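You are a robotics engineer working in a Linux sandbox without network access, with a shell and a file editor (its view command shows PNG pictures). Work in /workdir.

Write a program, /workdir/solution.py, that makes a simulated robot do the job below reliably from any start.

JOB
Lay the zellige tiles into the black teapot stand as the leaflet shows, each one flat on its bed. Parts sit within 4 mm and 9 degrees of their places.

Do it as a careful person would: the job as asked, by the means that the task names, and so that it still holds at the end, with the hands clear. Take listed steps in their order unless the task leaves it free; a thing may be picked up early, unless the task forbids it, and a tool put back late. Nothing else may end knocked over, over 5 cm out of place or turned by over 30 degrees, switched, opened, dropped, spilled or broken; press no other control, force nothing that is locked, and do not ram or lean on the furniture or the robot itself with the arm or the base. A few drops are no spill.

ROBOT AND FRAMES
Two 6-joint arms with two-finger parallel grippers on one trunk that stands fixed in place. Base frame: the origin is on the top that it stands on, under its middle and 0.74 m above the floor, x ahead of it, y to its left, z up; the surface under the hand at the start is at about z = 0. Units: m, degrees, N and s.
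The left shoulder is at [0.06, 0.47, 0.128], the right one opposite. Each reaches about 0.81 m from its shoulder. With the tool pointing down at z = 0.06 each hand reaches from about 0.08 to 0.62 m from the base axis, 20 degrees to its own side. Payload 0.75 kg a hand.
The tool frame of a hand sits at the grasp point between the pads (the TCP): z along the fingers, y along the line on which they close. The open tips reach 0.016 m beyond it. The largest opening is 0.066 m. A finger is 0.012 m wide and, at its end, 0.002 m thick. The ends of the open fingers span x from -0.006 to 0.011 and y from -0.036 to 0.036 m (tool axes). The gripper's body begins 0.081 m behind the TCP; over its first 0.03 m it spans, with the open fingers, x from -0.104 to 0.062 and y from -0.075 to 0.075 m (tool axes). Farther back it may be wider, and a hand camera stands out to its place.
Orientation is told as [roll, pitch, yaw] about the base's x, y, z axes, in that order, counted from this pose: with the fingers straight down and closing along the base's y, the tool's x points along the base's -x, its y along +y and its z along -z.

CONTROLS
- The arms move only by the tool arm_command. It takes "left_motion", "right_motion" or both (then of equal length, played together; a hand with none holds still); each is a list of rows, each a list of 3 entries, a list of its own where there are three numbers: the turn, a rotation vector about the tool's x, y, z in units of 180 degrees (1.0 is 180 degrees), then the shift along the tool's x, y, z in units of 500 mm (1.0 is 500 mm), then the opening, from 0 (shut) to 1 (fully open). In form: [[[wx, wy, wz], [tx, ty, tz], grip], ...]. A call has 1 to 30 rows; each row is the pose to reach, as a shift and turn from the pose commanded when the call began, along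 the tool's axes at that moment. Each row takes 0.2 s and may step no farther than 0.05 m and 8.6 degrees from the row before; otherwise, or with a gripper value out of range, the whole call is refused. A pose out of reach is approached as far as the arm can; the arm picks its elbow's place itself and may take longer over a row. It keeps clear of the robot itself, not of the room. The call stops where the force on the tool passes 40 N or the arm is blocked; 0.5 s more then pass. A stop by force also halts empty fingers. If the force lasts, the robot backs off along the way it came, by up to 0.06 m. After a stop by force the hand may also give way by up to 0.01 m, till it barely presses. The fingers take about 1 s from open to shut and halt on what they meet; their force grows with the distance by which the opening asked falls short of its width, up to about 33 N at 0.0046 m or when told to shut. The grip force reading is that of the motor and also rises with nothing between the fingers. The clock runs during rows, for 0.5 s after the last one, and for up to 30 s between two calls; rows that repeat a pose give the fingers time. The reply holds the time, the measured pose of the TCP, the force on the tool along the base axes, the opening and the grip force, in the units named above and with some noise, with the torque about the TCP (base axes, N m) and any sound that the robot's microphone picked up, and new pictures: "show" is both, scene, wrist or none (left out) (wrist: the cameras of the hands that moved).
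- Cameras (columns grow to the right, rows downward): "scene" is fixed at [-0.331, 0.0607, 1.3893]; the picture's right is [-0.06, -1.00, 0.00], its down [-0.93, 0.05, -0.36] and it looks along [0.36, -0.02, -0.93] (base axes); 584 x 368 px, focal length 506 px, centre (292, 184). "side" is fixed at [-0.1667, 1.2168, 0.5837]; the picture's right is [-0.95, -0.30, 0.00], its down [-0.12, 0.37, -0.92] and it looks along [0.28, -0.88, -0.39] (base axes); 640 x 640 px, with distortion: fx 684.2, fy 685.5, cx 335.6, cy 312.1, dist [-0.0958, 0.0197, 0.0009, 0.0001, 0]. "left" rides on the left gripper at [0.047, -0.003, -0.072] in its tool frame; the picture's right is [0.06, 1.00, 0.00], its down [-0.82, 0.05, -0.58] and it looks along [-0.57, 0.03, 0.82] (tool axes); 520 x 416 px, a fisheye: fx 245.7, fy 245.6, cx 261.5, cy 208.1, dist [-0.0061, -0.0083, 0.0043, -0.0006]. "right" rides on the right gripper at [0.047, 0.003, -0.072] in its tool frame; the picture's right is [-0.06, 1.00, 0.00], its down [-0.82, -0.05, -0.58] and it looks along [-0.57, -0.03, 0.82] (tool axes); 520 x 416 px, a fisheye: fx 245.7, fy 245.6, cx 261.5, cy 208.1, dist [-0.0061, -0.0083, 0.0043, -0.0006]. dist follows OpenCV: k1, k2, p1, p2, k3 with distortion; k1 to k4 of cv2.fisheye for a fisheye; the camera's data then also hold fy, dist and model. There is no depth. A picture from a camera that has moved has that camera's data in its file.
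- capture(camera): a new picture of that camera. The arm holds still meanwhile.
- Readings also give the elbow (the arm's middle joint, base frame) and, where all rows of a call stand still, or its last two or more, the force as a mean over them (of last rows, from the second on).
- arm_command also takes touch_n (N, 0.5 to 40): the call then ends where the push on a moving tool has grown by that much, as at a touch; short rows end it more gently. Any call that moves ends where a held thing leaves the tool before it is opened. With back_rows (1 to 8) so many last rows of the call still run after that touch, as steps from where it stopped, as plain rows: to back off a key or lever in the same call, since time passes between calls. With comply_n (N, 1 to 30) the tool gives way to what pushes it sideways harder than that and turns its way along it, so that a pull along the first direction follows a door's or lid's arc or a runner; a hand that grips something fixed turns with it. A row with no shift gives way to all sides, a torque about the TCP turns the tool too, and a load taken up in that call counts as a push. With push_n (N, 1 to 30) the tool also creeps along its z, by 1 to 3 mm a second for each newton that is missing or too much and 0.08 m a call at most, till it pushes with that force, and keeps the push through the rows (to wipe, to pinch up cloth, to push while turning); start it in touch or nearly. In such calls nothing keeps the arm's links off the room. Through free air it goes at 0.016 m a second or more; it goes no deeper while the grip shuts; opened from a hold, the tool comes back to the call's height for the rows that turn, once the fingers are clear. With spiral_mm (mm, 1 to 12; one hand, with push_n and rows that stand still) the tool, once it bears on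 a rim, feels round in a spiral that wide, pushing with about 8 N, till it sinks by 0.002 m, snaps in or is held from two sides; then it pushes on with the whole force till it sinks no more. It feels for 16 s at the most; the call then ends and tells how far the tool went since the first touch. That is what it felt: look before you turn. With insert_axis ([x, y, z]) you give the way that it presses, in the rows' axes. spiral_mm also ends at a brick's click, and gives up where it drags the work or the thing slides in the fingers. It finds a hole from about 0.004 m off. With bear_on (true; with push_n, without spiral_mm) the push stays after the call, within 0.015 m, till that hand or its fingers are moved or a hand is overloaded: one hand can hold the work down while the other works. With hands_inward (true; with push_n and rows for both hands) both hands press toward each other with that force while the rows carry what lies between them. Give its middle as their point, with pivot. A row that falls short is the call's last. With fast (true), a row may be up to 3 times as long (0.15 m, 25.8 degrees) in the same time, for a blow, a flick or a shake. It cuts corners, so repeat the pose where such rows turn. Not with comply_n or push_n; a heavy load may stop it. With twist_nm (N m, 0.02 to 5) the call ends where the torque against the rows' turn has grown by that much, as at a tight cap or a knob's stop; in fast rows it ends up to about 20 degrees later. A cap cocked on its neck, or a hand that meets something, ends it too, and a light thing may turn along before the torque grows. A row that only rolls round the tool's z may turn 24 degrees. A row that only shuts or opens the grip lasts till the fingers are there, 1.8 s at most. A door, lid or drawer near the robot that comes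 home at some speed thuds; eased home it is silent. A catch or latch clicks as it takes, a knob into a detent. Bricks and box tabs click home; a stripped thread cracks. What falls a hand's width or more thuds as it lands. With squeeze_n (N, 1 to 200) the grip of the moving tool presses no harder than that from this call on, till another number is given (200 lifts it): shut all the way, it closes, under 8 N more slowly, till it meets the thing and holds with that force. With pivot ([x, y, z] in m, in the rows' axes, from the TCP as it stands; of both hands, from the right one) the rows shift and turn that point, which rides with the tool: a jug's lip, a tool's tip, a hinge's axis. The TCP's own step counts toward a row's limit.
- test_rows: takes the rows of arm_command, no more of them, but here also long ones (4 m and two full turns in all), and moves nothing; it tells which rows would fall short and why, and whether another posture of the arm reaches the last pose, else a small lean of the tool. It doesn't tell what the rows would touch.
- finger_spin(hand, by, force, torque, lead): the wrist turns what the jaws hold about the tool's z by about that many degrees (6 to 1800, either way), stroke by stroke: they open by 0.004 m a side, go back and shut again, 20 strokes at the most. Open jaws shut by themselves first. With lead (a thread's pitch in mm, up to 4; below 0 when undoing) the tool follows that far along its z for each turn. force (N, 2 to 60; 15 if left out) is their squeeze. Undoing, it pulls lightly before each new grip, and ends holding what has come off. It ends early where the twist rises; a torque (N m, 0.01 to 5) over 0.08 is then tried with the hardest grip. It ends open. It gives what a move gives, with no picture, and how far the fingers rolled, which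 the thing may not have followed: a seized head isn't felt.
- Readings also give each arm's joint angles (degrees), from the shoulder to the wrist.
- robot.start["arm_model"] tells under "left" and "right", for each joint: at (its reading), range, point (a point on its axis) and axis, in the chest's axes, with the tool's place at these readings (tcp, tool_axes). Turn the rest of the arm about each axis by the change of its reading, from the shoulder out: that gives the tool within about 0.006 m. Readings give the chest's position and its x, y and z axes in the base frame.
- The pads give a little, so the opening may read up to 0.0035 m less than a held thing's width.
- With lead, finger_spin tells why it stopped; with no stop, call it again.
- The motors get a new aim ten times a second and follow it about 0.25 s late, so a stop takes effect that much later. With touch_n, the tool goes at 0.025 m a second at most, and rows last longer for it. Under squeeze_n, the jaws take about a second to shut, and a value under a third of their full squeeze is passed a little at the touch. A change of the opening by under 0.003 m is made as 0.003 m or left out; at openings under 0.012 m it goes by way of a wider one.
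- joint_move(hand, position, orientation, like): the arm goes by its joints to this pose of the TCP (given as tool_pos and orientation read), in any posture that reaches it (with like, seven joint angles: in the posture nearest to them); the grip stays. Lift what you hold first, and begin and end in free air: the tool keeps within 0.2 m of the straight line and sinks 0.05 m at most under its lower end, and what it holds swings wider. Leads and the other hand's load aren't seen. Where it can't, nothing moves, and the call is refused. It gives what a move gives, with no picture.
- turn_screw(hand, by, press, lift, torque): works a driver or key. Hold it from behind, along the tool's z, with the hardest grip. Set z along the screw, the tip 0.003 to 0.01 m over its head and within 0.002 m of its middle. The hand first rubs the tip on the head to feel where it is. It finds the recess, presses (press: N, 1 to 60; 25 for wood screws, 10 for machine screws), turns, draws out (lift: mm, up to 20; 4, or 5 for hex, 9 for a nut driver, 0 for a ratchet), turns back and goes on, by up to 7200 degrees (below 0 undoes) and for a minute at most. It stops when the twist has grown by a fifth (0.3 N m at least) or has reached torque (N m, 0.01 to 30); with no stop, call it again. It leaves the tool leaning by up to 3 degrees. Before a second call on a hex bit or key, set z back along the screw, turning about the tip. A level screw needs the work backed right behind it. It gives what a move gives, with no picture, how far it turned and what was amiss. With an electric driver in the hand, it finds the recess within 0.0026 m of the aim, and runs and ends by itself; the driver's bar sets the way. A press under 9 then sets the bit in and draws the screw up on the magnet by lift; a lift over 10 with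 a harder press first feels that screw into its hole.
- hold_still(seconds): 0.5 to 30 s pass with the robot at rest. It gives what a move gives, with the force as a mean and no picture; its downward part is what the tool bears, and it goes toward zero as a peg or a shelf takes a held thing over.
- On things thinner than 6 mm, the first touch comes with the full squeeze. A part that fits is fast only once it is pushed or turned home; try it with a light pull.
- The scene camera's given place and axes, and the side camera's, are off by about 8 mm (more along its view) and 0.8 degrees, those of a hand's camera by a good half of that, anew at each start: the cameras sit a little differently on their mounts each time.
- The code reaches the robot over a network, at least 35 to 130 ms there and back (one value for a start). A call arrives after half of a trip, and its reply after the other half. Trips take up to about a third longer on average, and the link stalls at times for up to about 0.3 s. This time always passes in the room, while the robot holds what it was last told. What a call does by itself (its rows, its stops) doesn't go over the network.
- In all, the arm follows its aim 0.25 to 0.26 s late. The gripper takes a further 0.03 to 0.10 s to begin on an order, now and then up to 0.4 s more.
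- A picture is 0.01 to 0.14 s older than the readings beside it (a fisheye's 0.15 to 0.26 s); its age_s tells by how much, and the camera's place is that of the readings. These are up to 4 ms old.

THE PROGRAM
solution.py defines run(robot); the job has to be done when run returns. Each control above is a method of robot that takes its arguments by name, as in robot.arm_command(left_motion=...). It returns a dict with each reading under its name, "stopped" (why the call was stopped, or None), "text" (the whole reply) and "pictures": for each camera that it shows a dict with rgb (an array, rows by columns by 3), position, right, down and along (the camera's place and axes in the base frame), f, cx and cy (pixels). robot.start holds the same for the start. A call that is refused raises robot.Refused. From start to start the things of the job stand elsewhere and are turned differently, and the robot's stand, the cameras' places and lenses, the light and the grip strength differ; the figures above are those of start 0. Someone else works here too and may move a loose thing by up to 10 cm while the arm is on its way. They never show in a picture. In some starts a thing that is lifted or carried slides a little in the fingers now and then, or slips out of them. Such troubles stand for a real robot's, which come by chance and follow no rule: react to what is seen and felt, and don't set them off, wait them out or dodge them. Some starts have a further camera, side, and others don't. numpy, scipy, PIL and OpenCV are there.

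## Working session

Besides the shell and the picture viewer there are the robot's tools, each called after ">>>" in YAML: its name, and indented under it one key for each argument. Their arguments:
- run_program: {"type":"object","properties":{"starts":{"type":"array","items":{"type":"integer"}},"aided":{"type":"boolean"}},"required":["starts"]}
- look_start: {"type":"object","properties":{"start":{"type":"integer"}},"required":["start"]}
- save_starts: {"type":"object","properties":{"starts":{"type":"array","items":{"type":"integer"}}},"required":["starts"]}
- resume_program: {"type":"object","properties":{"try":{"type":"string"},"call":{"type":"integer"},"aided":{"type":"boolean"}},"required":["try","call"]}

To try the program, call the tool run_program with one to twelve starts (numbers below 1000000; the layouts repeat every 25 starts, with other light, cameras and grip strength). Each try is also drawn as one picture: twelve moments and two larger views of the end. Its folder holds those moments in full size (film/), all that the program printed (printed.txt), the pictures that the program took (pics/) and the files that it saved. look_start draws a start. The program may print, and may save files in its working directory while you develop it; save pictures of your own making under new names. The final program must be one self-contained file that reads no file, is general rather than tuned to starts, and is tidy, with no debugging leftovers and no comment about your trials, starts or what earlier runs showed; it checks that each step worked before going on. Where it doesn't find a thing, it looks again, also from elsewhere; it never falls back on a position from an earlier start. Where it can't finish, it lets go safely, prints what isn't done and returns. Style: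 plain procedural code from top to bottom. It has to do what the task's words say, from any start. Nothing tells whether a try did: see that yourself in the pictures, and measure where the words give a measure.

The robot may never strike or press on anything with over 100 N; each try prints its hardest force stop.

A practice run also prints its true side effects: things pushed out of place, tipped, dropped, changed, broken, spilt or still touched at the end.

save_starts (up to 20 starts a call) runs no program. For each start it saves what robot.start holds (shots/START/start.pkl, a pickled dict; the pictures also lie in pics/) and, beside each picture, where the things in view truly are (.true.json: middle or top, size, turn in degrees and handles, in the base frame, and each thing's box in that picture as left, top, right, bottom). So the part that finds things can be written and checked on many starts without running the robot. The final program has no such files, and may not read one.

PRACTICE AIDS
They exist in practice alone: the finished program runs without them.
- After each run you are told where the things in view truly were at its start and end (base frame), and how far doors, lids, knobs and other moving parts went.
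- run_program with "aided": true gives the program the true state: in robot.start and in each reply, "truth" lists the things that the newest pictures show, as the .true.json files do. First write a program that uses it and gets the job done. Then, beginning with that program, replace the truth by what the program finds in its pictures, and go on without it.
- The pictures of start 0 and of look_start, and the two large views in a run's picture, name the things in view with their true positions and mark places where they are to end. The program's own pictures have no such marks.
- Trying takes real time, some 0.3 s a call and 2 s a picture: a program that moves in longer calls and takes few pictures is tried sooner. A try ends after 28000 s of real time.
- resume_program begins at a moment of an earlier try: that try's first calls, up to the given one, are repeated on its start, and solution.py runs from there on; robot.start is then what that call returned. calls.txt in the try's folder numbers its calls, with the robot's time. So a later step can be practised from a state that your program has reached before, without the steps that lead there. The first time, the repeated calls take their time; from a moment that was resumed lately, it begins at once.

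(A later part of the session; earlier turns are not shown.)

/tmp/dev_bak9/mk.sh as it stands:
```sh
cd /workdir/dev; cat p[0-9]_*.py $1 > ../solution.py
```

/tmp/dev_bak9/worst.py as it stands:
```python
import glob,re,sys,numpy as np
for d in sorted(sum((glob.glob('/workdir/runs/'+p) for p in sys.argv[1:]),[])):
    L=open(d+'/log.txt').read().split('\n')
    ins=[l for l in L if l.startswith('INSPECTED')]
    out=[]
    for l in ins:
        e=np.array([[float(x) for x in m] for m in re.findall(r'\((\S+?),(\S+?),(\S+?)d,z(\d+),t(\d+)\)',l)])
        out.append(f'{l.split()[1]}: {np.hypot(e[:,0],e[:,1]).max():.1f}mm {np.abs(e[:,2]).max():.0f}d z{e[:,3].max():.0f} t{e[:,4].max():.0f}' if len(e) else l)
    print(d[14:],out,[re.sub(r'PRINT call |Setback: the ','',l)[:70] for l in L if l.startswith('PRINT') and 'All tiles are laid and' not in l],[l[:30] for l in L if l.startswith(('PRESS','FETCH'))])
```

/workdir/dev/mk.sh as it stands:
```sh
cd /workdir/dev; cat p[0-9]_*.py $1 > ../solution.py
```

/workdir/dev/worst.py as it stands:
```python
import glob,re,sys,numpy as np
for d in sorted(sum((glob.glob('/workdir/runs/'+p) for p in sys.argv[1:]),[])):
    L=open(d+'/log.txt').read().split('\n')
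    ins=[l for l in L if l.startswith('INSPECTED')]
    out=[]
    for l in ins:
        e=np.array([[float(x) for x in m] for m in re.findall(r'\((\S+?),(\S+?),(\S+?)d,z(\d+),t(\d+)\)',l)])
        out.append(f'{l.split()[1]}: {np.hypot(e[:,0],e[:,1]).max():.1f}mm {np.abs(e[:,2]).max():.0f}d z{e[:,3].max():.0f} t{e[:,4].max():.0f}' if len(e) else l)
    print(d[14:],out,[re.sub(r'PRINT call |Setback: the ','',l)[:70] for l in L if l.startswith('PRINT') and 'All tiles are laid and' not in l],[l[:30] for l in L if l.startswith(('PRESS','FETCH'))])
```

```bash
cd /workdir; for s in 338 362 370; do echo == $s; sed -n '/PRESS drag/,$p' runs/046_start$s/log.txt | grep -v "pic \|stray\|look_at\|SEATED" | cut -c1-560 | sed 's/left_joint angles.*//; s/right_joint angles.*//' | grep -v "NOTE.*body" | head -48; done
```

```text
== 338
PRESS drag white [  71.2 -342.8   15.9] 152
     nudge tips [  68.  -340.9   19.5] goal [  67.6 -340.9   19.8] slant 14 F [-0.5, 0.2, 3.0]
    settle z 19.8 True 1 [-0.4  0.1  0.3 -0.6 -0.1  0.1] F [-0.5, 0.2, 3.0]
  PUSH [  68.  -340.9   19.5] [  37.8 -327.    17.7] q-aim [-0.5 -0.3  0.9 -0.3  0.1 -0.7] time: 145.0 | left_tool_pos: [0.3068, 0.4543, 0.2558] | left_orientation: [-2.1, -2.0, -1.6] | left_force: [-0.9, 0.3, -0.3] | left_wrist_torque: [-0.03, 0.02, -0.04] | left_grip_width: 0.0661 | left_grasp_force: 0.0 | 
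     nudge tips [  35.1 -326.8   59. ] goal [  37.8 -327.    58. ] slant 14 F [-0.1, -0.4, -3.3]
SEARCH white [ 0.1 -0.3]
 rescue white [  53.5 -333.3]
     nudge tips [  35.2 -324.7   90.1] goal [  34.9 -326.2   90. ] slant 14 F [-1.3, 1.3, -3.4]
 rescue -> True
PRESS drag green [214.6 536.8  15.7] -120
     nudge tips [220.6 542.8  18.4] goal [216.6 540.2  18.7] slant 0 F [0.8, 0.2, 2.8]
     nudge tips [215.6 540.4  17.9] goal [216.6 540.2  18.7] slant 0 F [1.5, 0.9, 0.9]
    settle z 18.7 True 2 [ 1.  -0.2  0.8  0.4 -0.6 -0.3] F [1.5, 0.9, 0.9]
  PUSH [215.6 540.4  17.9] [232.8 568.5  16.1] q-aim [-0.6  0.1  0.8 -0.2  0.1 -0.3] time: 172.4 | left_tool_pos: [0.2414, 0.5717, 0.0313] | left_orientation: [-2.1, 0.6, 60.6] | left_force: [-2.5, -4.3, 2.6] | left_wrist_torque: [-0.04, 0.07, 0.04] | left_grip_width: 0.0 | left_grasp_force: 26.5 | 
     nudge tips [230.2 569.7  56.3] goal [232.8 568.5  58. ] slant 2 F [-0.6, 1.0, -3.7]
SEARCH green [0.2 0.6]
 rescue green [224.5 554.2]
     nudge tips [229.4 569.9  89.2] goal [231.4 570.4  90. ] slant 1 F [0.2, 1.6, -3.0]
 rescue -> True
PRESS drag white [144.8 305.1  16. ] 27
     nudge tips [149.8 306.5  20.2] goal [148.4 306.9  19. ] slant 0 F [0.3, 0.3, 3.2]
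     nudge tips [147.9 306.1  19.6] goal [148.4 306.9  19. ] slant 0 F [-0.2, -0.5, 1.8]
    settle z 19.0 True 2 [ 0.5  0.8 -0.6  0.3 -0.3 -0.2] F [-0.2, -0.5, 1.8]
  PUSH [147.9 306.1  19.6] [176.8 324.1  16.7] q-aim [-0.6  0.2  0.8 -0.2 -0.6 -0.2] time: 195.8 | left_tool_pos: [0.1797, 0.3145, 0.0321] | left_orientation: [-2.2, -2.2, -63.0] | left_force: [-3.8, -0.4, 2.2] | left_wrist_torque: [-0.03, 0.04, 0.11] | left_grip_width: 0.0 | left_grasp_force: 25.8 | 
     nudge tips [177.5 326.9  55.4] goal [176.8 324.1  58. ] slant 1 F [-0.6, -0.1, -3.7]
SEARCH white [0.2 0.3]
 rescue white [162.6 314.2]
     nudge tips [176.8 327.5  90.5] goal [177.3 327.   90. ] slant 2 F [0.2, -0.5, -2.5]
 rescue -> True
== 362
PRESS drag white [177.7 444.8  16. ] 130
     nudge tips [182.1 439.7  21.5] goal [180.3 441.7  21.6] slant 37 F [2.5, 0.7, 2.3]
     nudge tips [180.3 441.5  21. ] goal [180.3 441.7  21.6] slant 37 F [1.8, 0.2, 2.4]
    settle z 21.6 True 2 [-0.   0.2  0.6 -0.5  0.1  0.4] F [1.8, 0.2, 2.4]
  PUSH [180.3 441.5  21. ] [195.2 416.9  12. ] q-aim [ 0.2  0.7  2.4  0.1 -2.3  0.2] time: 133.2 | left_tool_pos: [0.2077, 0.4121, 0.0191] | left_orientation: [-20.9, 30.6, -61.8] | left_force: [-3.4, 3.2, 1.2] | left_wrist_torque: [0.02, 0.04, -0.06] | left_grip_width: 0.0 | left_grasp_force: 21.7 | 
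     nudge tips [193.5 417.6  53.9] goal [195.2 416.9  58. ] slant 38 F [-0.6, 0.2, -3.3]
SEARCH white [0.2 0.4]
 rescue white [190.6 429.5]
     nudge tips [200.5 414.4  91.5] goal [199.  414.9  90. ] slant 38 F [0.8, 1.6, -4.3]
 rescue -> True
PRESS drag green [  90.4 -260.7   15.8] -110
     nudge tips [  90.2 -254.8   19.9] goal [  91.8 -256.9   18.8] slant 0 F [1.5, 0.9, 3.5]
     nudge tips [  91.8 -257.    17.4] goal [  91.8 -256.9   18.8] slant 0 F [-0.5, 0.2, 2.7]
    settle z 18.8 True 2 [-0.1  0.1  1.4  0.4 -0.2  0.6] F [-0.5, 0.2, 2.7]
  PUSH [  91.8 -257.    17.4] [ 102.7 -225.4   16. ] q-aim [ 0.3 -0.1  0.8  0.1  0.5  0.2] time: 160.4 | left_tool_pos: [0.3072, 0.4605, 0.2567] | left_orientation: [1.2, -1.8, 0.9] | left_force: [-0.1, 1.7, -0.5] | left_wrist_torque: [-0.03, -0.03, -0.08] | left_grip_width: 0.0661 | left_grasp_force: 0.0 | 
     nudge tips [ 104.  -225.1   59.3] goal [ 102.7 -225.4   58. ] slant 1 F [0.1, -0.3, -3.5]
SEARCH green [ 0.1 -0.2]
 rescue green [  97.2 -241.9]
     nudge tips [ 104.2 -226.2   89.2] goal [ 104.  -224.6   90. ] slant 1 F [-1.1, 0.2, -3.5]
 rescue -> True
PRESS drag green [ 240.2 -340.6   15.9] 131
     nudge tips [ 245.3 -343.2   17.5] goal [ 242.8 -343.6   18.9] slant 0 F [1.3, 0.0, 2.8]
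     nudge tips [ 242.6 -344.8   19.2] goal [ 242.8 -343.6   18.9] slant 0 F [4.5, 2.8, -0.4]
    settle z 18.9 True 2 [ 0.2  1.2 -0.3 -0.1 -0.4  0.3] F [4.5, 2.8, -0.4]
  PUSH [ 242.6 -344.8   19.2] [ 263.8 -372.2   16. ] q-aim [ 0.7  0.4  1.1  0.4 -1.2  0.1] time: 181.7 | left_tool_pos: [0.3076, 0.4606, 0.2572] | left_orientation: [1.2, -1.8, 0.9] | left_force: [-0.4, -0.5, 0.6] | left_wrist_torque: [-0.03, 0.0, -0.02] | left_grip_width: 0.0661 | left_grasp_force: 0.1 | 
     nudge tips [ 263.4 -375.5   53.9] goal [ 263.8 -372.2   58. ] slant 1 F [-0.4, 0.8, -4.5]
SEARCH green [ 0.3 -0.4]
 rescue green [ 253.3 -355.7]
     nudge tips [ 265.  -375.1   92.5] goal [ 262.8 -375.8   90. ] slant 1 F [-0.6, 0.8, -3.7]
 rescue -> True
== 370
PRESS drag white [135.9 366.1  15.9] 160
     nudge tips [140.6 364.2  19.4] goal [139.6 364.7  20.8] slant 29 F [1.0, -0.3, 2.9]
    settle z 20.8 True 1 [-1.   0.5  1.5  0.1  0.3  0.1] F [1.0, -0.3, 2.9]
  PUSH [140.6 364.2  19.4] [172.4 356.9  15.1] q-aim [-0.1  0.2  1.3  0.2 -0.9 -0.3] time: 135.1 | left_tool_pos: [0.1739, 0.3443, 0.0251] | left_orientation: [20.6, 21.0, -11.1] | left_force: [-3.3, 2.6, 2.1] | left_wrist_torque: [0.07, 0.04, 0.1] | left_grip_width: 0.0 | left_grasp_force: 25.3 | 
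     nudge tips [172.7 357.1  58.9] goal [172.4 356.9  58. ] slant 30 F [-0.4, 0.4, -3.9]
SEARCH white [0.2 0.4]
 rescue white [154.6 359.2]
     nudge tips [173.4 355.9  91.6] goal [173.2 356.4  90. ] slant 30 F [-0.5, 1.4, -4.0]
FETCH left cost 30.6 w 16 open 31 tool 30 slant 90 at [-1.6 -1.2 -8. ]
     nudge tips [132.6 348.1  26.6] goal [132.4 349.2  27.1] slant 30 F [1.0, -0.5, 2.9]
    settle z 27.1 True 1 [-0.2  1.1  0.5  0.  -0.1 -0.4] F [1.0, -0.5, 2.9]
     nudge tips [125.8 352.5  16. ] goal [126.7 352.4  15.8] slant 30 F [2.9, -1.1, 0.8]
    settle z 15.8 True 1 [ 0.9 -0.1 -0.2  0.5  0.6  0.9] F [2.9, -1.1, 0.8]
     nudge tips [121.6 357.2   8.1] goal [122.8 354.7   8. ] slant 30 F [0.7, -1.6, 2.1]
     nudge tips [123.2 354.3   8. ] goal [122.8 354.7   8. ] slant 30 F [-3.9, 3.3, 0.6]
    settle z 8.0 True 2 [-0.4  0.4  0.  -0.   0.4  0.1] F [-3.9, 3.3, 0.6]
     nudge tips [124.  353.9  58.4] goal [124.1 353.1  58. ] slant 30 F [-1.0, 0.0, -4.2]
 put_down opening 14.8
 stopover (array([319.8, 328.5,  18.1]), 50, 40)
     nudge tips [320.9 329.6  28.4] goal [319.8 328.5  28.1] slant 50 F [1.9, 1.8, 2.4]
    settle z 28.1 True 1 [-1.2 -1.1 -0.4 -0.   0.4 -0.2] F [1.9, 1.8, 2.4]
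     nudge tips [320.8 327.   18. ] goal [319.8 328.5  13.1] slant 50 F [-1.3, 4.2, 16.3]
     nudge tips [321.1 326.3  17.6] goal [319.8 328.5  13.1] slant 50 F [-1.2, 2.2, 19.0]
     nudge tips [321.1 326.2  17.5] goal [319.8 328.5  13.1] slant 50 F [-3.0, 0.9, 20.7]
     nudge tips [321.1 326.1  17.4] goal [319.8 328.5  13.1] slant 50 F [-1.0, -0.8, 21.5]
    settle z 13.1 False 4 [-1.4  2.3 -4.3  1.1 -0.4 -0.6] F [-1.0, -0.8, 21.5]
  NOTE call 117 left hand out of reach, approached as far as the arm can row 1 (row 1: the arm can't take that pose from this posture; short by 0.0 m and 3.0 degrees)
  PLAYFAIL q-aim [ 0.5 -0.7 -0.2 -1.9  1.7 -0.5] q [  4.4  24.5 123.4 -60.3  62.7  53.7] 3 time: 202.4 left_tool_pos: [0.3313, 0.3361, 0.0282] left_orientation: [-51.5, 0.1, -5.1] left_force:
PRESS drag green [ 133.1 -352.1   16.1] 61
     nudge tips [313.4 327.5  43.7] goal [321.2 326.   58. ] slant 51 F [-1.1, -0.3, -4.6]
     nudge tips [ 137.4 -344.3   92.2] goal [ 137.3 -345.7   90. ] slant 1 F [-0.2, -0.4, -4.4]
     nudge tips [ 135.5 -349.4   19.8] goal [ 135.  -348.5   20. ] slant 10 F [-0.3, 1.8, 1.9]
    settle z 20.0 True 1 [-0.5  0.9  0.2  0.3 -0.1  0.4] F [-0.3, 1.8, 1.9]
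  PUSH [ 135.5 -349.4   19.8] [ 150.6 -321.8   17.6] q-aim [-0.2 -0.3  0.9 -0.1  0.7 -0.3] time: 227.1 | left_tool_pos: [0.2926, 0.4568, 0.2547] | left_orientation: [-2.1, -2.8, 1.2] | left_force: [0.5, 0.0, -0.3] | left_wrist_torque: [-0.02, 0.05, -0.05] | left_grip_width: 0.0278 | left_grasp_force: 0.0 | 
     nudge tips [ 151.7 -320.5   58.4] goal [ 150.6 -321.8   58. ] slant 11 F [-1.3, 0.2, -3.5]
SEARCH green [ 0.1 -0.3]
 rescue green [ 142.6 -334.5]
     nudge tips [ 152.2 -319.7   91.1] goal [ 151.5 -320.4   90. ] slant 11 F [-0.3, -0.3, -4.6]
 rescue -> True
PRESS drag white [ 301.  -413.4   16. ] 73
     nudge tips [ 301.9 -416.6   18.1] goal [ 299.8 -417.2   19. ] slant 0 F [0.5, -1.6, 2.7]
     nudge tips [ 298.9 -416.9   17.5] goal [ 299.8 -417.2   19. ] slant 0 F [1.7, 0.6, 0.5]
    settle z 19.0 True 2 [ 0.9 -0.3  1.5  0.  -0.5  0.4] F [1.7, 0.6, 0.5]
  PUSH [ 298.9 -416.9   17.5] [ 289.6 -452.3   16.3] q-aim [ 0.9  0.7 -0.2  0.4 -0.5  0.5] time: 248.8 | left_tool_pos: [0.2928, 0.4567, 0.2556] | left_orientation: [-2.1, -3.0, 1.2] | left_force: [0.5, 0.9, 0.0] | left_wrist_torque: [0.02, 0.01, -0.01] | left_grip_width: 0.0278 | left_grasp_force: 0.1 | 
     nudge tips [ 287.5 -456.1   55.4] goal [ 289.6 -452.3   58. ] slant 1 F [-0.8, -0.8, -4.2]
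SEARCH white [ 0.3 -0.4]
 rescue white [ 295.2 -432.5]
     nudge tips [ 287.5 -456.1   91. ] goal [ 288.1 -455.9   90. ] slant 1 F [-0.3, -0.7, -3.6]
```

```bash
cd /workdir/dev; sh mk.sh hook.py
```

```text
(no output)
```

>>> run_program:
  starts: [362,12,112,137,338,113,370,333]
  aided: true

```text
start 362: the program ran to its end; ended at 1050 s after 721 calls; force stops 0; side effects: none; picture: runs/047_start362/film.png
truly, at the start (base frame, m): teapot stand middle [0.312, 0.076, 0.013], turned -86.0 degrees; star tile middle [0.156, -0.103, 0.008], turned 27.0 degrees; petal tile middle [0.346, 0.284, 0.008], turned 179.0 degrees; diamond tile middle [0.181, 0.446, 0.008], turned -49.0 degrees; diamond tile middle [0.509, 0.353, 0.008], turned 170.0 degrees; petal tile middle [0.442, 0.564, 0.008], turned 88.0 degrees; diamond tile middle [0.349, -0.093, 0.008], turned -68.0 degrees; diamond tile middle [0.517, -0.199, 0.008], turned -155.0 degrees; diamond tile middle [0.417, 0.323, 0.008], turned 6.0 degrees; petal tile middle [0.09, -0.258, 0.008], turned -113.0 degrees; diamond tile middle [0.308, 0.603, 0.008], turned 75.0 degrees; petal tile middle [0.291, 0.367, 0.008], turned -116.0 degrees; diamond tile middle [0.509, -0.256, 0.008], turned 165.0 degrees; diamond tile middle [0.12, 0.088, 0.008], turned -164.0 degrees; petal tile middle [0.239, -0.339, 0.008], turned 130.0 degrees; petal tile middle [0.318, -0.456, 0.008], turned 36.0 degrees
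truly, at the end (base frame, m): teapot stand middle [0.312, 0.075, 0.013], turned -86.0 degrees; star tile middle [0.312, 0.075, 0.025], turned 4.0 degrees; petal tile middle [0.27, 0.055, 0.025], turned -154.0 degrees; diamond tile middle [0.351, 0.119, 0.025], turned -131.0 degrees; diamond tile middle [0.371, 0.08, 0.025], turned 4.0 degrees; petal tile middle [0.358, 0.06, 0.025], turned -19.0 degrees; diamond tile middle [0.254, 0.071, 0.025], turned 4.0 degrees; diamond tile middle [0.356, 0.037, 0.025], turned -39.0 degrees; diamond tile middle [0.307, 0.135, 0.025], turned -86.0 degrees; petal tile middle [0.327, 0.12, 0.025], turned 72.0 degrees; diamond tile middle [0.269, 0.115, 0.025], turned -40.0 degrees; petal tile middle [0.291, 0.117, 0.025], turned 116.0 degrees; diamond tile middle [0.273, 0.031, 0.025], turned -131.0 degrees; diamond tile middle [0.316, 0.018, 0.025], turned -86.0 degrees; petal tile middle [0.297, 0.031, 0.025], turned -107.0 degrees; petal tile middle [0.333, 0.032, 0.025], turned -64.0 degrees
laid 17 cpu 41 setbacks 2

start 12: the program ran to its end; ended at 1057 s after 733 calls; force stops 0; side effects: none; picture: runs/047_start12/film.png
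truly, at the start (base frame, m): teapot stand middle [0.312, 0.075, 0.013], turned -86.0 degrees; star tile middle [0.156, -0.103, 0.008], turned 27.0 degrees; petal tile middle [0.346, 0.284, 0.008], turned 179.0 degrees; diamond tile middle [0.181, 0.446, 0.008], turned -49.0 degrees; diamond tile middle [0.509, 0.353, 0.008], turned 170.0 degrees; petal tile middle [0.443, 0.564, 0.008], turned 88.0 degrees; diamond tile middle [0.349, -0.093, 0.008], turned -68.0 degrees; diamond tile middle [0.517, -0.2, 0.008], turned -155.0 degrees; diamond tile middle [0.417, 0.322, 0.008], turned 6.0 degrees; petal tile middle [0.09, -0.258, 0.008], turned -113.0 degrees; diamond tile middle [0.308, 0.603, 0.008], turned 75.0 degrees; petal tile middle [0.291, 0.366, 0.008], turned -116.0 degrees; diamond tile middle [0.509, -0.256, 0.008], turned 165.0 degrees; diamond tile middle [0.12, 0.088, 0.008], turned -164.0 degrees; petal tile middle [0.239, -0.339, 0.008], turned 130.0 degrees; petal tile middle [0.318, -0.456, 0.008], turned 36.0 degrees
truly, at the end (base frame, m): teapot stand middle [0.312, 0.075, 0.013], turned -86.0 degrees; star tile middle [0.312, 0.075, 0.025], turned -176.0 degrees; petal tile middle [0.29, 0.118, 0.025], turned 115.0 degrees; diamond tile middle [0.351, 0.12, 0.025], turned -132.0 degrees; diamond tile middle [0.369, 0.079, 0.025], turned 4.0 degrees; petal tile middle [0.356, 0.061, 0.025], turned -19.0 degrees; diamond tile middle [0.253, 0.07, 0.025], turned 4.0 degrees; diamond tile middle [0.357, 0.038, 0.025], turned -42.0 degrees; diamond tile middle [0.307, 0.134, 0.025], turned -86.0 degrees; petal tile middle [0.325, 0.12, 0.025], turned 71.0 degrees; diamond tile middle [0.268, 0.114, 0.025], turned -42.0 degrees; petal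 tile middle [0.334, 0.034, 0.025], turned -64.0 degrees; diamond tile middle [0.274, 0.032, 0.025], turned -131.0 degrees; diamond tile middle [0.315, 0.018, 0.025], turned -86.0 degrees; petal tile middle [0.297, 0.032, 0.025], turned -107.0 degrees; petal tile middle [0.269, 0.053, 0.025], turned -154.0 degrees
laid 17 cpu 42 setbacks 3

start 112: the program ran to its end; ended at 1105 s after 710 calls; force stops 0; side effects: none; picture: runs/047_start112/film.png
truly, at the start (base frame, m): teapot stand middle [0.312, 0.076, 0.013], turned -86.0 degrees; star tile middle [0.156, -0.103, 0.008], turned 27.0 degrees; petal tile middle [0.346, 0.284, 0.008], turned 179.0 degrees; diamond tile middle [0.181, 0.446, 0.008], turned -49.0 degrees; diamond tile middle [0.509, 0.353, 0.008], turned 170.0 degrees; petal tile middle [0.442, 0.564, 0.008], turned 88.0 degrees; diamond tile middle [0.349, -0.093, 0.008], turned -68.0 degrees; diamond tile middle [0.517, -0.199, 0.008], turned -155.0 degrees; diamond tile middle [0.417, 0.323, 0.008], turned 6.0 degrees; petal tile middle [0.09, -0.258, 0.008], turned -113.0 degrees; diamond tile middle [0.308, 0.603, 0.008], turned 75.0 degrees; petal tile middle [0.291, 0.367, 0.008], turned -116.0 degrees; diamond tile middle [0.509, -0.256, 0.008], turned 165.0 degrees; diamond tile middle [0.12, 0.088, 0.008], turned -164.0 degrees; petal tile middle [0.239, -0.339, 0.008], turned 130.0 degrees; petal tile middle [0.318, -0.456, 0.008], turned 36.0 degrees
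truly, at the end (base frame, m): teapot stand middle [0.312, 0.075, 0.013], turned -86.0 degrees; star tile middle [0.311, 0.076, 0.025], turned -176.0 degrees; petal tile middle [0.291, 0.117, 0.025], turned 117.0 degrees; diamond tile middle [0.35, 0.121, 0.025], turned -132.0 degrees; diamond tile middle [0.371, 0.08, 0.025], turned 6.0 degrees; petal tile middle [0.356, 0.06, 0.025], turned -19.0 degrees; diamond tile middle [0.256, 0.073, 0.025], turned 2.0 degrees; diamond tile middle [0.356, 0.038, 0.025], turned -41.0 degrees; diamond tile middle [0.307, 0.135, 0.025], turned -86.0 degrees; petal tile middle [0.327, 0.121, 0.025], turned 72.0 degrees; diamond tile middle [0.268, 0.114, 0.025], turned -40.0 degrees; petal tile middle [0.333, 0.033, 0.025], turned -64.0 degrees; diamond tile middle [0.274, 0.03, 0.025], turned -131.0 degrees; diamond tile middle [0.316, 0.018, 0.025], turned -86.0 degrees; petal tile middle [0.298, 0.03, 0.025], turned -108.0 degrees; petal tile middle [0.27, 0.054, 0.025], turned -155.0 degrees
laid 17 cpu 42 setbacks 4

start 137: the program ran to its end; ended at 1187 s after 775 calls; force stops 0; side effects: none; picture: runs/047_start137/film.png
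truly, at the start (base frame, m): teapot stand middle [0.312, 0.076, 0.013], turned -86.0 degrees; star tile middle [0.156, -0.103, 0.008], turned 27.0 degrees; petal tile middle [0.346, 0.284, 0.008], turned 179.0 degrees; diamond tile middle [0.181, 0.446, 0.008], turned -49.0 degrees; diamond tile middle [0.509, 0.353, 0.008], turned 170.0 degrees; petal tile middle [0.442, 0.564, 0.008], turned 88.0 degrees; diamond tile middle [0.349, -0.093, 0.008], turned -68.0 degrees; diamond tile middle [0.517, -0.199, 0.008], turned -155.0 degrees; diamond tile middle [0.417, 0.323, 0.008], turned 6.0 degrees; petal tile middle [0.09, -0.258, 0.008], turned -113.0 degrees; diamond tile middle [0.308, 0.603, 0.008], turned 75.0 degrees; petal tile middle [0.291, 0.367, 0.008], turned -116.0 degrees; diamond tile middle [0.509, -0.256, 0.008], turned 165.0 degrees; diamond tile middle [0.12, 0.088, 0.008], turned -164.0 degrees; petal tile middle [0.239, -0.339, 0.008], turned 130.0 degrees; petal tile middle [0.318, -0.456, 0.008], turned 36.0 degrees
truly, at the end (base frame, m): teapot stand middle [0.312, 0.076, 0.013], turned -86.0 degrees; star tile middle [0.312, 0.075, 0.025], turned 5.0 degrees; petal tile middle [0.27, 0.054, 0.025], turned -153.0 degrees; diamond tile middle [0.35, 0.119, 0.025], turned -131.0 degrees; diamond tile middle [0.357, 0.037, 0.025], turned -40.0 degrees; petal tile middle [0.355, 0.061, 0.025], turned -18.0 degrees; diamond tile middle [0.253, 0.07, 0.025], turned 4.0 degrees; diamond tile middle [0.37, 0.079, 0.025], turned -175.0 degrees; diamond tile middle [0.307, 0.134, 0.025], turned -86.0 degrees; petal tile middle [0.324, 0.121, 0.025], turned 71.0 degrees; diamond tile middle [0.269, 0.114, 0.025], turned -41.0 degrees; petal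 tile middle [0.291, 0.117, 0.025], turned 116.0 degrees; diamond tile middle [0.274, 0.031, 0.025], turned -129.0 degrees; diamond tile middle [0.316, 0.017, 0.025], turned -86.0 degrees; petal tile middle [0.297, 0.032, 0.025], turned -108.0 degrees; petal tile middle [0.333, 0.033, 0.025], turned -64.0 degrees
laid 17 cpu 52 setbacks 3

start 338: the program ran to its end; ended at 987 s after 685 calls; force stops 0; side effects: none; picture: runs/047_start338/film.png
truly, at the start (base frame, m): teapot stand middle [0.333, -0.002, 0.013], turned -73.0 degrees; star tile middle [0.142, 0.1, 0.008], turned 68.0 degrees; petal tile middle [0.247, 0.256, 0.008], turned -106.0 degrees; diamond tile middle [0.152, 0.306, 0.008], turned 28.0 degrees; diamond tile middle [0.324, 0.256, 0.008], turned 13.0 degrees; petal tile middle [0.076, 0.18, 0.008], turned -164.0 degrees; diamond tile middle [0.358, -0.35, 0.008], turned -107.0 degrees; diamond tile middle [0.079, -0.345, 0.008], turned 152.0 degrees; diamond tile middle [0.466, 0.225, 0.008], turned 27.0 degrees; petal tile middle [0.13, -0.003, 0.008], turned 107.0 degrees; diamond tile middle [0.184, 0.212, 0.008], turned 165.0 degrees; petal tile middle [0.548, 0.407, 0.008], turned 126.0 degrees; diamond tile middle [0.319, -0.184, 0.008], turned -174.0 degrees; diamond tile middle [0.194, -0.322, 0.008], turned -115.0 degrees; petal tile middle [0.3, -0.322, 0.008], turned -28.0 degrees; petal tile middle [0.226, -0.198, 0.008], turned -79.0 degrees
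truly, at the end (base frame, m): teapot stand middle [0.333, -0.002, 0.013], turned -73.0 degrees; star tile middle [0.333, -0.002, 0.025], turned 107.0 degrees; petal tile middle [0.37, 0.028, 0.025], turned 40.0 degrees; diamond tile middle [0.389, 0.015, 0.025], turned 17.0 degrees; diamond tile middle [0.281, 0.026, 0.025], turned -29.0 degrees; petal tile middle [0.287, 0.003, 0.025], turned 174.0 degrees; diamond tile middle [0.306, -0.054, 0.025], turned -119.0 degrees; diamond tile middle [0.386, -0.03, 0.025], turned 152.0 degrees; diamond tile middle [0.361, 0.051, 0.025], turned -120.0 degrees; petal tile middle [0.337, 0.044, 0.025], turned 84.0 degrees; diamond tile middle [0.316, 0.054, 0.025], turned 107.0 degrees; petal tile middle [0.363, -0.04, 0.025], turned -51.0 degrees; diamond tile middle [0.278, -0.019, 0.025], turned -163.0 degrees; diamond tile middle [0.35, -0.059, 0.025], turned -71.0 degrees; petal tile middle [0.328, -0.049, 0.025], turned -96.0 degrees; petal tile middle [0.297, -0.032, 0.025], turned -141.0 degrees
laid 17 cpu 40 setbacks 3

start 113: the program ran to its end; ended at 985 s after 687 calls; force stops 0; side effects: none; picture: runs/047_start113/film.png
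truly, at the start (base frame, m): teapot stand middle [0.333, -0.002, 0.013], turned -73.0 degrees; star tile middle [0.142, 0.1, 0.008], turned 68.0 degrees; petal tile middle [0.247, 0.256, 0.008], turned -106.0 degrees; diamond tile middle [0.152, 0.306, 0.008], turned 28.0 degrees; diamond tile middle [0.324, 0.256, 0.008], turned 13.0 degrees; petal tile middle [0.076, 0.18, 0.008], turned -164.0 degrees; diamond tile middle [0.358, -0.35, 0.008], turned -107.0 degrees; diamond tile middle [0.079, -0.345, 0.008], turned 152.0 degrees; diamond tile middle [0.466, 0.225, 0.008], turned 27.0 degrees; petal tile middle [0.13, -0.003, 0.008], turned 107.0 degrees; diamond tile middle [0.184, 0.212, 0.008], turned 165.0 degrees; petal tile middle [0.548, 0.407, 0.008], turned 126.0 degrees; diamond tile middle [0.319, -0.184, 0.008], turned -174.0 degrees; diamond tile middle [0.194, -0.322, 0.008], turned -115.0 degrees; petal tile middle [0.3, -0.322, 0.008], turned -28.0 degrees; petal tile middle [0.226, -0.198, 0.008], turned -79.0 degrees
truly, at the end (base frame, m): teapot stand middle [0.333, -0.002, 0.013], turned -73.0 degrees; star tile middle [0.333, -0.002, 0.025], turned 108.0 degrees; petal tile middle [0.369, 0.028, 0.025], turned 39.0 degrees; diamond tile middle [0.388, 0.015, 0.025], turned 17.0 degrees; diamond tile middle [0.281, 0.026, 0.025], turned -29.0 degrees; petal tile middle [0.286, 0.004, 0.025], turned 175.0 degrees; diamond tile middle [0.306, -0.054, 0.025], turned -118.0 degrees; diamond tile middle [0.384, -0.03, 0.025], turned 151.0 degrees; diamond tile middle [0.362, 0.05, 0.025], turned -117.0 degrees; petal tile middle [0.338, 0.044, 0.025], turned 84.0 degrees; diamond tile middle [0.316, 0.054, 0.025], turned 107.0 degrees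; petal tile middle [0.303, 0.034, 0.025], turned 130.0 degrees; diamond tile middle [0.278, -0.019, 0.025], turned -163.0 degrees; diamond tile middle [0.35, -0.058, 0.025], turned -74.0 degrees; petal tile middle [0.328, -0.05, 0.025], turned -96.0 degrees; petal tile middle [0.298, -0.032, 0.025], turned -141.0 degrees
laid 17 cpu 42 setbacks 5

start 370: the program ran to its end; ended at 1020 s after 679 calls; force stops 0; side effects: none; picture: runs/047_start370/film.png
truly, at the start (base frame, m): teapot stand middle [0.226, -0.092, 0.013], turned -89.0 degrees; star tile middle [0.34, -0.257, 0.008], turned 158.0 degrees; petal tile middle [0.291, 0.229, 0.008], turned -112.0 degrees; diamond tile middle [0.241, 0.117, 0.008], turned -92.0 degrees; diamond tile middle [0.136, 0.364, 0.008], turned -20.0 degrees; petal tile middle [0.313, 0.093, 0.008], turned -100.0 degrees; diamond tile middle [0.46, -0.278, 0.008], turned -81.0 degrees; diamond tile middle [0.29, -0.416, 0.008], turned -108.0 degrees; diamond tile middle [0.411, 0.385, 0.008], turned -45.0 degrees; petal tile middle [0.401, -0.447, 0.008], turned -39.0 degrees; diamond tile middle [0.15, 0.05, 0.008], turned -150.0 degrees; petal tile middle [0.199, 0.222, 0.008], turned -148.0 degrees; diamond tile middle [0.397, -0.126, 0.008], turned -32.0 degrees; diamond tile middle [0.286, -0.358, 0.008], turned 8.0 degrees; petal tile middle [0.124, -0.353, 0.008], turned 60.0 degrees; petal tile middle [0.33, -0.491, 0.008], turned 152.0 degrees
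truly, at the end (base frame, m): teapot stand middle [0.226, -0.092, 0.013], turned -89.0 degrees; star tile middle [0.227, -0.092, 0.025], turned -180.0 degrees; petal tile middle [0.246, -0.137, 0.025], turned -66.0 degrees; diamond tile middle [0.185, -0.053, 0.025], turned -43.0 degrees; diamond tile middle [0.269, -0.132, 0.025], turned -44.0 degrees; petal tile middle [0.183, -0.075, 0.025], turned 158.0 degrees; diamond tile middle [0.168, -0.094, 0.025], turned 1.0 degrees; diamond tile middle [0.228, -0.149, 0.025], turned -88.0 degrees; diamond tile middle [0.225, -0.032, 0.025], turned -88.0 degrees; petal tile middle [0.243, -0.048, 0.025], turned 68.0 degrees; diamond tile middle [0.267, -0.051, 0.025], turned -134.0 degrees; petal tile middle [0.207, -0.049, 0.025], turned 114.0 degrees; diamond tile middle [0.186, -0.135, 0.025], turned 46.0 degrees; diamond tile middle [0.285, -0.092, 0.025], turned 0.0 degrees; petal tile middle [0.271, -0.11, 0.025], turned -21.0 degrees; petal tile middle [0.183, -0.111, 0.025], turned -156.0 degrees
laid 17 cpu 42 setbacks 1

start 333: the program ran to its end; ended at 1010 s after 685 calls; force stops 0; side effects: none; picture: runs/047_start333/film.png
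truly, at the start (base frame, m): teapot stand middle [0.285, -0.1, 0.013], turned -90.0 degrees; star tile middle [0.233, -0.443, 0.008], turned 175.0 degrees; petal tile middle [0.062, 0.247, 0.008], turned 136.0 degrees; diamond tile middle [0.34, 0.104, 0.008], turned 173.0 degrees; diamond tile middle [0.262, -0.278, 0.008], turned 58.0 degrees; petal tile middle [0.225, 0.084, 0.008], turned 174.0 degrees; diamond tile middle [0.195, -0.332, 0.008], turned -97.0 degrees; diamond tile middle [0.476, -0.484, 0.008], turned -172.0 degrees; diamond tile middle [0.475, 0.162, 0.008], turned -101.0 degrees; petal tile middle [0.191, -0.565, 0.008], turned -114.0 degrees; diamond tile middle [0.284, 0.166, 0.008], turned -76.0 degrees; petal tile middle [0.189, 0.149, 0.008], turned -168.0 degrees; diamond tile middle [0.245, -0.349, 0.008], turned 98.0 degrees; diamond tile middle [0.042, -0.321, 0.008], turned -82.0 degrees; petal tile middle [0.442, -0.268, 0.008], turned -152.0 degrees; petal tile middle [0.435, -0.326, 0.008], turned -172.0 degrees
truly, at the end (base frame, m): teapot stand middle [0.285, -0.1, 0.013], turned -90.0 degrees; star tile middle [0.285, -0.1, 0.025], turned -90.0 degrees; petal tile middle [0.268, -0.057, 0.025], turned 116.0 degrees; diamond tile middle [0.227, -0.1, 0.025], turned -179.0 degrees; diamond tile middle [0.286, -0.041, 0.025], turned 90.0 degrees; petal tile middle [0.244, -0.08, 0.025], turned 158.0 degrees; diamond tile middle [0.286, -0.159, 0.025], turned -92.0 degrees; diamond tile middle [0.242, -0.142, 0.025], turned -134.0 degrees; diamond tile middle [0.328, -0.142, 0.025], turned -46.0 degrees; petal tile middle [0.328, -0.117, 0.025], turned -22.0 degrees; diamond tile middle [0.244, -0.057, 0.025], turned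 -45.0 degrees; petal tile middle [0.304, -0.144, 0.025], turned -67.0 degrees; diamond tile middle [0.327, -0.057, 0.025], turned 43.0 degrees; diamond tile middle [0.344, -0.099, 0.025], turned 180.0 degrees; petal tile middle [0.268, -0.143, 0.025], turned -113.0 degrees; petal tile middle [0.329, -0.082, 0.025], turned 22.0 degrees
laid 17 cpu 42 setbacks 1
```

```bash
cd /workdir; for d in runs/047_*; do echo == $d; grep "PLAN\|PRINT\|PRESS\| take F\|FETCH\|STOP" $d/log.txt | grep -v "direct True room [0-9][0-9]" | cut -c1-170; done; python dev/worst.py '047_*'
```

```text
== runs/047_start112
PLAN blue right cost 7.5 [ 419.1 -123.4   16. ] yaw -156 w 22 at [-2.  0.] pitch 0 lean 0 direct False room 297
PLAN green right cost 7.3 [  90.1 -259.5   16.1] yaw -112 w 22 at [-2.  0.] pitch 0 lean 0 direct False room 45
PLAN white left cost 13.4 [177.5 444.1  16. ] yaw 131 w 20 at [0.5 0.2] pitch 10 lean 0 direct True room -5
PRINT call 631 Setback: the left arm did not get there: out of reach.
PLAN white left cost 15.3 [177.5 444.1  16. ] yaw 131 w 20 at [1.7 0.7] pitch 32 lean 0 direct False room 6
 take False  34.4
PLAN white left cost 20.0 [178.1 445.3  16.6] yaw 131 w 20 at [0.5 0.2] pitch 10 lean 0 direct True room -5
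 take False  34.4
PLAN white left cost 22.0 [178.2 445.   16.4] yaw 131 w 20 at [1.7 0.7] pitch 32 lean 0 direct False room 6
 take False  34.4
PLAN white left cost 24.3 [177.9 445.1  16.3] yaw 131 w 20 at [-3.4 -1.4] pitch 32 lean 10 direct False room 2
PRINT call 648 Setback: the left arm has no clear way.
PLAN white left cost 25.1 [177.9 445.1  16.3] yaw 131 w 20 at [1.7 0.7] pitch 32 lean 20 direct False room 7
 take False  34.4
PLAN white left cost 25.9 [178.1 445.6  16. ] yaw 131 w 20 at [1.7 0.7] pitch 32 lean 20 direct False room 5
PRINT call 657 Setback: the left arm has no clear way.
PLAN white left cost 27.3 [178.1 445.6  16. ] yaw 131 w 20 at [0.5 0.2] pitch 10 lean 0 direct True room -5
PRESS drag white [178.1 445.6  16. ] 131
PRINT call 710 All tiles are laid and seated.
== runs/047_start113
 take False  37.0
 take False  36.9
PRINT call 494 Setback: the white tile sits badly in the fingers.
PLAN white right cost 10.9 [  72.7 -342.2   15.9] yaw 152 w 20 at [-0.5  0.2] pitch 10 lean 0 direct True room -2
PRINT call 616 Setback: the right arm has no clear way.
PLAN white right cost 15.3 [  72.7 -342.2   15.9] yaw 152 w 20 at [-1.7  0.7] pitch 32 lean 0 direct False room 6
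PRINT call 619 Setback: the right arm has no clear way.
PLAN white right cost 15.8 [  72.7 -342.2   15.9] yaw 152 w 20 at [0. 0.] pitch 0 lean 0 direct True room -6
PRINT call 624 Setback: the right arm has no clear way.
PLAN white right cost 15.9 [  72.7 -342.2   15.9] yaw 152 w 51 at [-0.   2.8] pitch 32 lean 0 direct False room 11
PRINT call 687 All tiles are laid and seated.
== runs/047_start12
  STOP call 95 stopped in row 9 (left hand): the held thing left the tool; the commanded pose is now the measured one | {'left_tool_pos': [0.2325, -0.0553, 0.068], 'left_
PRINT call 95 Setback: the left arm did not get there: stopped in row 9 (left hand): the held thing left the tool; the commanded pose is now the measured one.
PLAN blue right cost 7.5 [ 420.6 -122.4   16.3] yaw -155 w 22 at [-2.  0.] pitch 0 lean 0 direct False room 298
 take False  37.1
PLAN green right cost 7.3 [  91.  -259.9   16.2] yaw -112 w 22 at [-2.  0.] pitch 0 lean 0 direct False room 45
PLAN white left cost 13.4 [177.8 444.5  16. ] yaw 131 w 20 at [0.5 0.2] pitch 10 lean 0 direct True room -5
 take False  34.7
PLAN white left cost 14.9 [178.7 444.9  16.6] yaw 131 w 20 at [1.7 0.7] pitch 32 lean 0 direct False room 6
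 take False  34.7
PLAN white left cost 19.4 [178.5 444.6  15.7] yaw 131 w 20 at [0.5 0.2] pitch 10 lean 0 direct True room -4
PRINT call 666 Setback: the left arm has no clear way.
PLAN white left cost 21.7 [178.5 444.6  15.7] yaw 131 w 20 at [1.7 0.7] pitch 32 lean 0 direct False room 6
PRINT call 733 All tiles are laid and seated.
== runs/047_start137
PLAN blue right cost 7.5 [ 419.3 -123.7   16. ] yaw -155 w 22 at [-2.  0.] pitch 0 lean 0 direct False room 297
PLAN green right cost 7.3 [  90.  -260.3   16. ] yaw -113 w 22 at [-2.  0.] pitch 0 lean 0 direct False room 45
PLAN white right cost 9.5 [ 515.1 -197.9   16.4] yaw 25 w 20 at [0.5 0.2] pitch 10 lean 0 direct False room 309
PLAN white left cost 14.3 [177.5 445.2  16. ] yaw 131 w 20 at [0.5 0.2] pitch 10 lean 0 direct True room -5
 take False  34.5
PLAN white left cost 15.3 [178.3 444.7  16.3] yaw 131 w 20 at [1.7 0.7] pitch 32 lean 0 direct False room 6
 take False  34.5
PLAN white left cost 19.8 [178.  444.7  17.2] yaw 132 w 20 at [0.5 0.2] pitch 10 lean 0 direct True room -5
 take False  34.5
PLAN white left cost 22.0 [178.2 444.8  17.2] yaw 131 w 20 at [1.7 0.7] pitch 32 lean 0 direct False room 6
 take False  34.5
PLAN white left cost 24.1 [178.1 444.7  17.4] yaw 131 w 20 at [-3.4 -1.4] pitch 32 lean 10 direct False room 3
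PRINT call 677 Setback: the left arm has no clear way.
PLAN white left cost 24.9 [178.1 444.7  17.4] yaw 131 w 20 at [1.7 0.7] pitch 32 lean 20 direct False room 7
 take False  34.5
PLAN white left cost 25.8 [178.2 445.4  16. ] yaw 131 w 20 at [1.7 0.7] pitch 32 lean 20 direct False room 5
PRINT call 686 Setback: the left arm has no clear way.
PLAN white left cost 27.1 [178.2 445.4  16. ] yaw 131 w 20 at [0.5 0.2] pitch 10 lean 0 direct True room -5
PRESS drag white [178.2 445.4  16. ] 131
FETCH left cost 2.0 w 20 open 35 tool 18 slant 19 at [-0.6 -0.2 -7.4]
PRINT call 775 All tiles are laid and seated.
== runs/047_start333
PLAN blue left cost 7.3 [191.1 148.6  16. ] yaw -167 w 22 at [-2.  0.] pitch 0 lean 0 direct False room 140
PLAN green right cost 5.7 [ 199.9 -564.1   16. ] yaw -115 w 22 at [-2.  0.] pitch 0 lean 0 direct True room 2
 take False  37.0
PLAN green right cost 6.2 [ 198.2 -564.3   15.3] yaw -113 w 22 at [-2.  0.] pitch 0 lean 0 direct True room 1
 take False  37.0
PLAN green right cost 11.5 [ 198.5 -564.6   14.7] yaw -113 w 44 at [-0.  -0.8] pitch 10 lean 0 direct False room 16
PLAN white left cost 7.4 [477.  165.8  16. ] yaw 79 w 20 at [0. 0.] pitch 0 lean 0 direct False room 337
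PRINT call 685 All tiles are laid and seated.
== runs/047_start338
 take False  37.1
 take False  36.9
PLAN white right cost 11.5 [  72.2 -343.    15.9] yaw 152 w 20 at [-0.5  0.2] pitch 10 lean 0 direct True room -2
PRINT call 621 Setback: the right arm has no clear way.
PLAN white right cost 15.6 [  72.2 -343.    15.9] yaw 152 w 20 at [-1.7  0.7] pitch 32 lean 0 direct False room 6
PRINT call 624 Setback: the right arm has no clear way.
PLAN white right cost 16.3 [  72.2 -343.    15.9] yaw 152 w 51 at [-0.   2.8] pitch 32 lean 0 direct False room 9
 take False  35.3
PRINT call 685 All tiles are laid and seated.
== runs/047_start362
PLAN blue right cost 7.5 [ 418.9 -123.1   16. ] yaw -157 w 22 at [-2.  0.] pitch 0 lean 0 direct False room 297
PLAN green right cost 7.3 [  89.8 -260.4   15.7] yaw -111 w 22 at [-2.  0.] pitch 0 lean 0 direct False room 44
PLAN white left cost 16.4 [175.9 446.6  15.8] yaw 130 w 20 at [1.7 0.7] pitch 32 lean 0 direct False room 3
PRINT call 639 Setback: the left arm has no clear way.
PLAN white left cost 20.2 [175.9 446.6  15.8] yaw 130 w 20 at [-5.3 -2.2] pitch 10 lean 0 direct False room -2
 take False  34.7
PLAN white left cost 19.8 [178.4 444.8  16.5] yaw 131 w 20 at [0.5 0.2] pitch 10 lean 0 direct True room -5
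 take False  34.7
PLAN white left cost 21.9 [178.4 445.   16.4] yaw 131 w 20 at [1.7 0.7] pitch 32 lean 0 direct False room 6
PRINT call 721 All tiles are laid and seated.
== runs/047_start370
PLAN blue left cost 7.3 [291.4 233.3  16.4] yaw -112 w 22 at [-2.  0.] pitch 0 lean 0 direct False room 139
PLAN green right cost 4.5 [ 132.5 -351.5   16.2] yaw 61 w 22 at [-2.8  0. ] pitch 10 lean 0 direct True room 9
PLAN green left cost 7.4 [410.8  68.9  15.9] yaw 123 w 22 at [-2.  0.] pitch 0 lean 0 direct False room 292
PLAN white left cost 11.7 [136.  365.8  16. ] yaw 160 w 20 at [ 1.1 -0.5] pitch 22 lean 0 direct False room 10
PRINT call 679 All tiles are laid and seated.
047_start112 ['17: 3.1mm 2d z25 t0'] ['631 left arm did not get there: out of reach.', '648 left arm has no clear way.', '657 left arm has no clear way.'] ['PRESS drag white [178.1 445.6 ']
047_start113 ['13: 1.5mm 2d z25 t0', '17: 1.6mm 1d z25 t0'] ['494 white tile sits badly in the fingers.', '616 right arm has no clear way.', '619 right arm has no clear way.', '624 right arm has no clear way.'] []
047_start12 ['INSPECTED 0 ', '17: 2.1mm 2d z25 t0'] ['95 left arm did not get there: stopped in row 9 (left hand): the held ', '666 left arm has no clear way.'] []
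047_start137 ['17: 3.0mm 2d z25 t0'] ['677 left arm has no clear way.', '686 left arm has no clear way.'] ['PRESS drag white [178.2 445.4 ', 'FETCH left cost 2.0 w 20 open ']
047_start333 ['17: 3.3mm 4d z25 t0'] [] []
047_start338 ['17: 1.5mm 2d z25 t0'] ['621 right arm has no clear way.', '624 right arm has no clear way.'] []
047_start362 ['17: 2.0mm 2d z25 t0'] ['639 left arm has no clear way.'] []
047_start370 ['17: 1.9mm 1d z25 t0'] [] []
```

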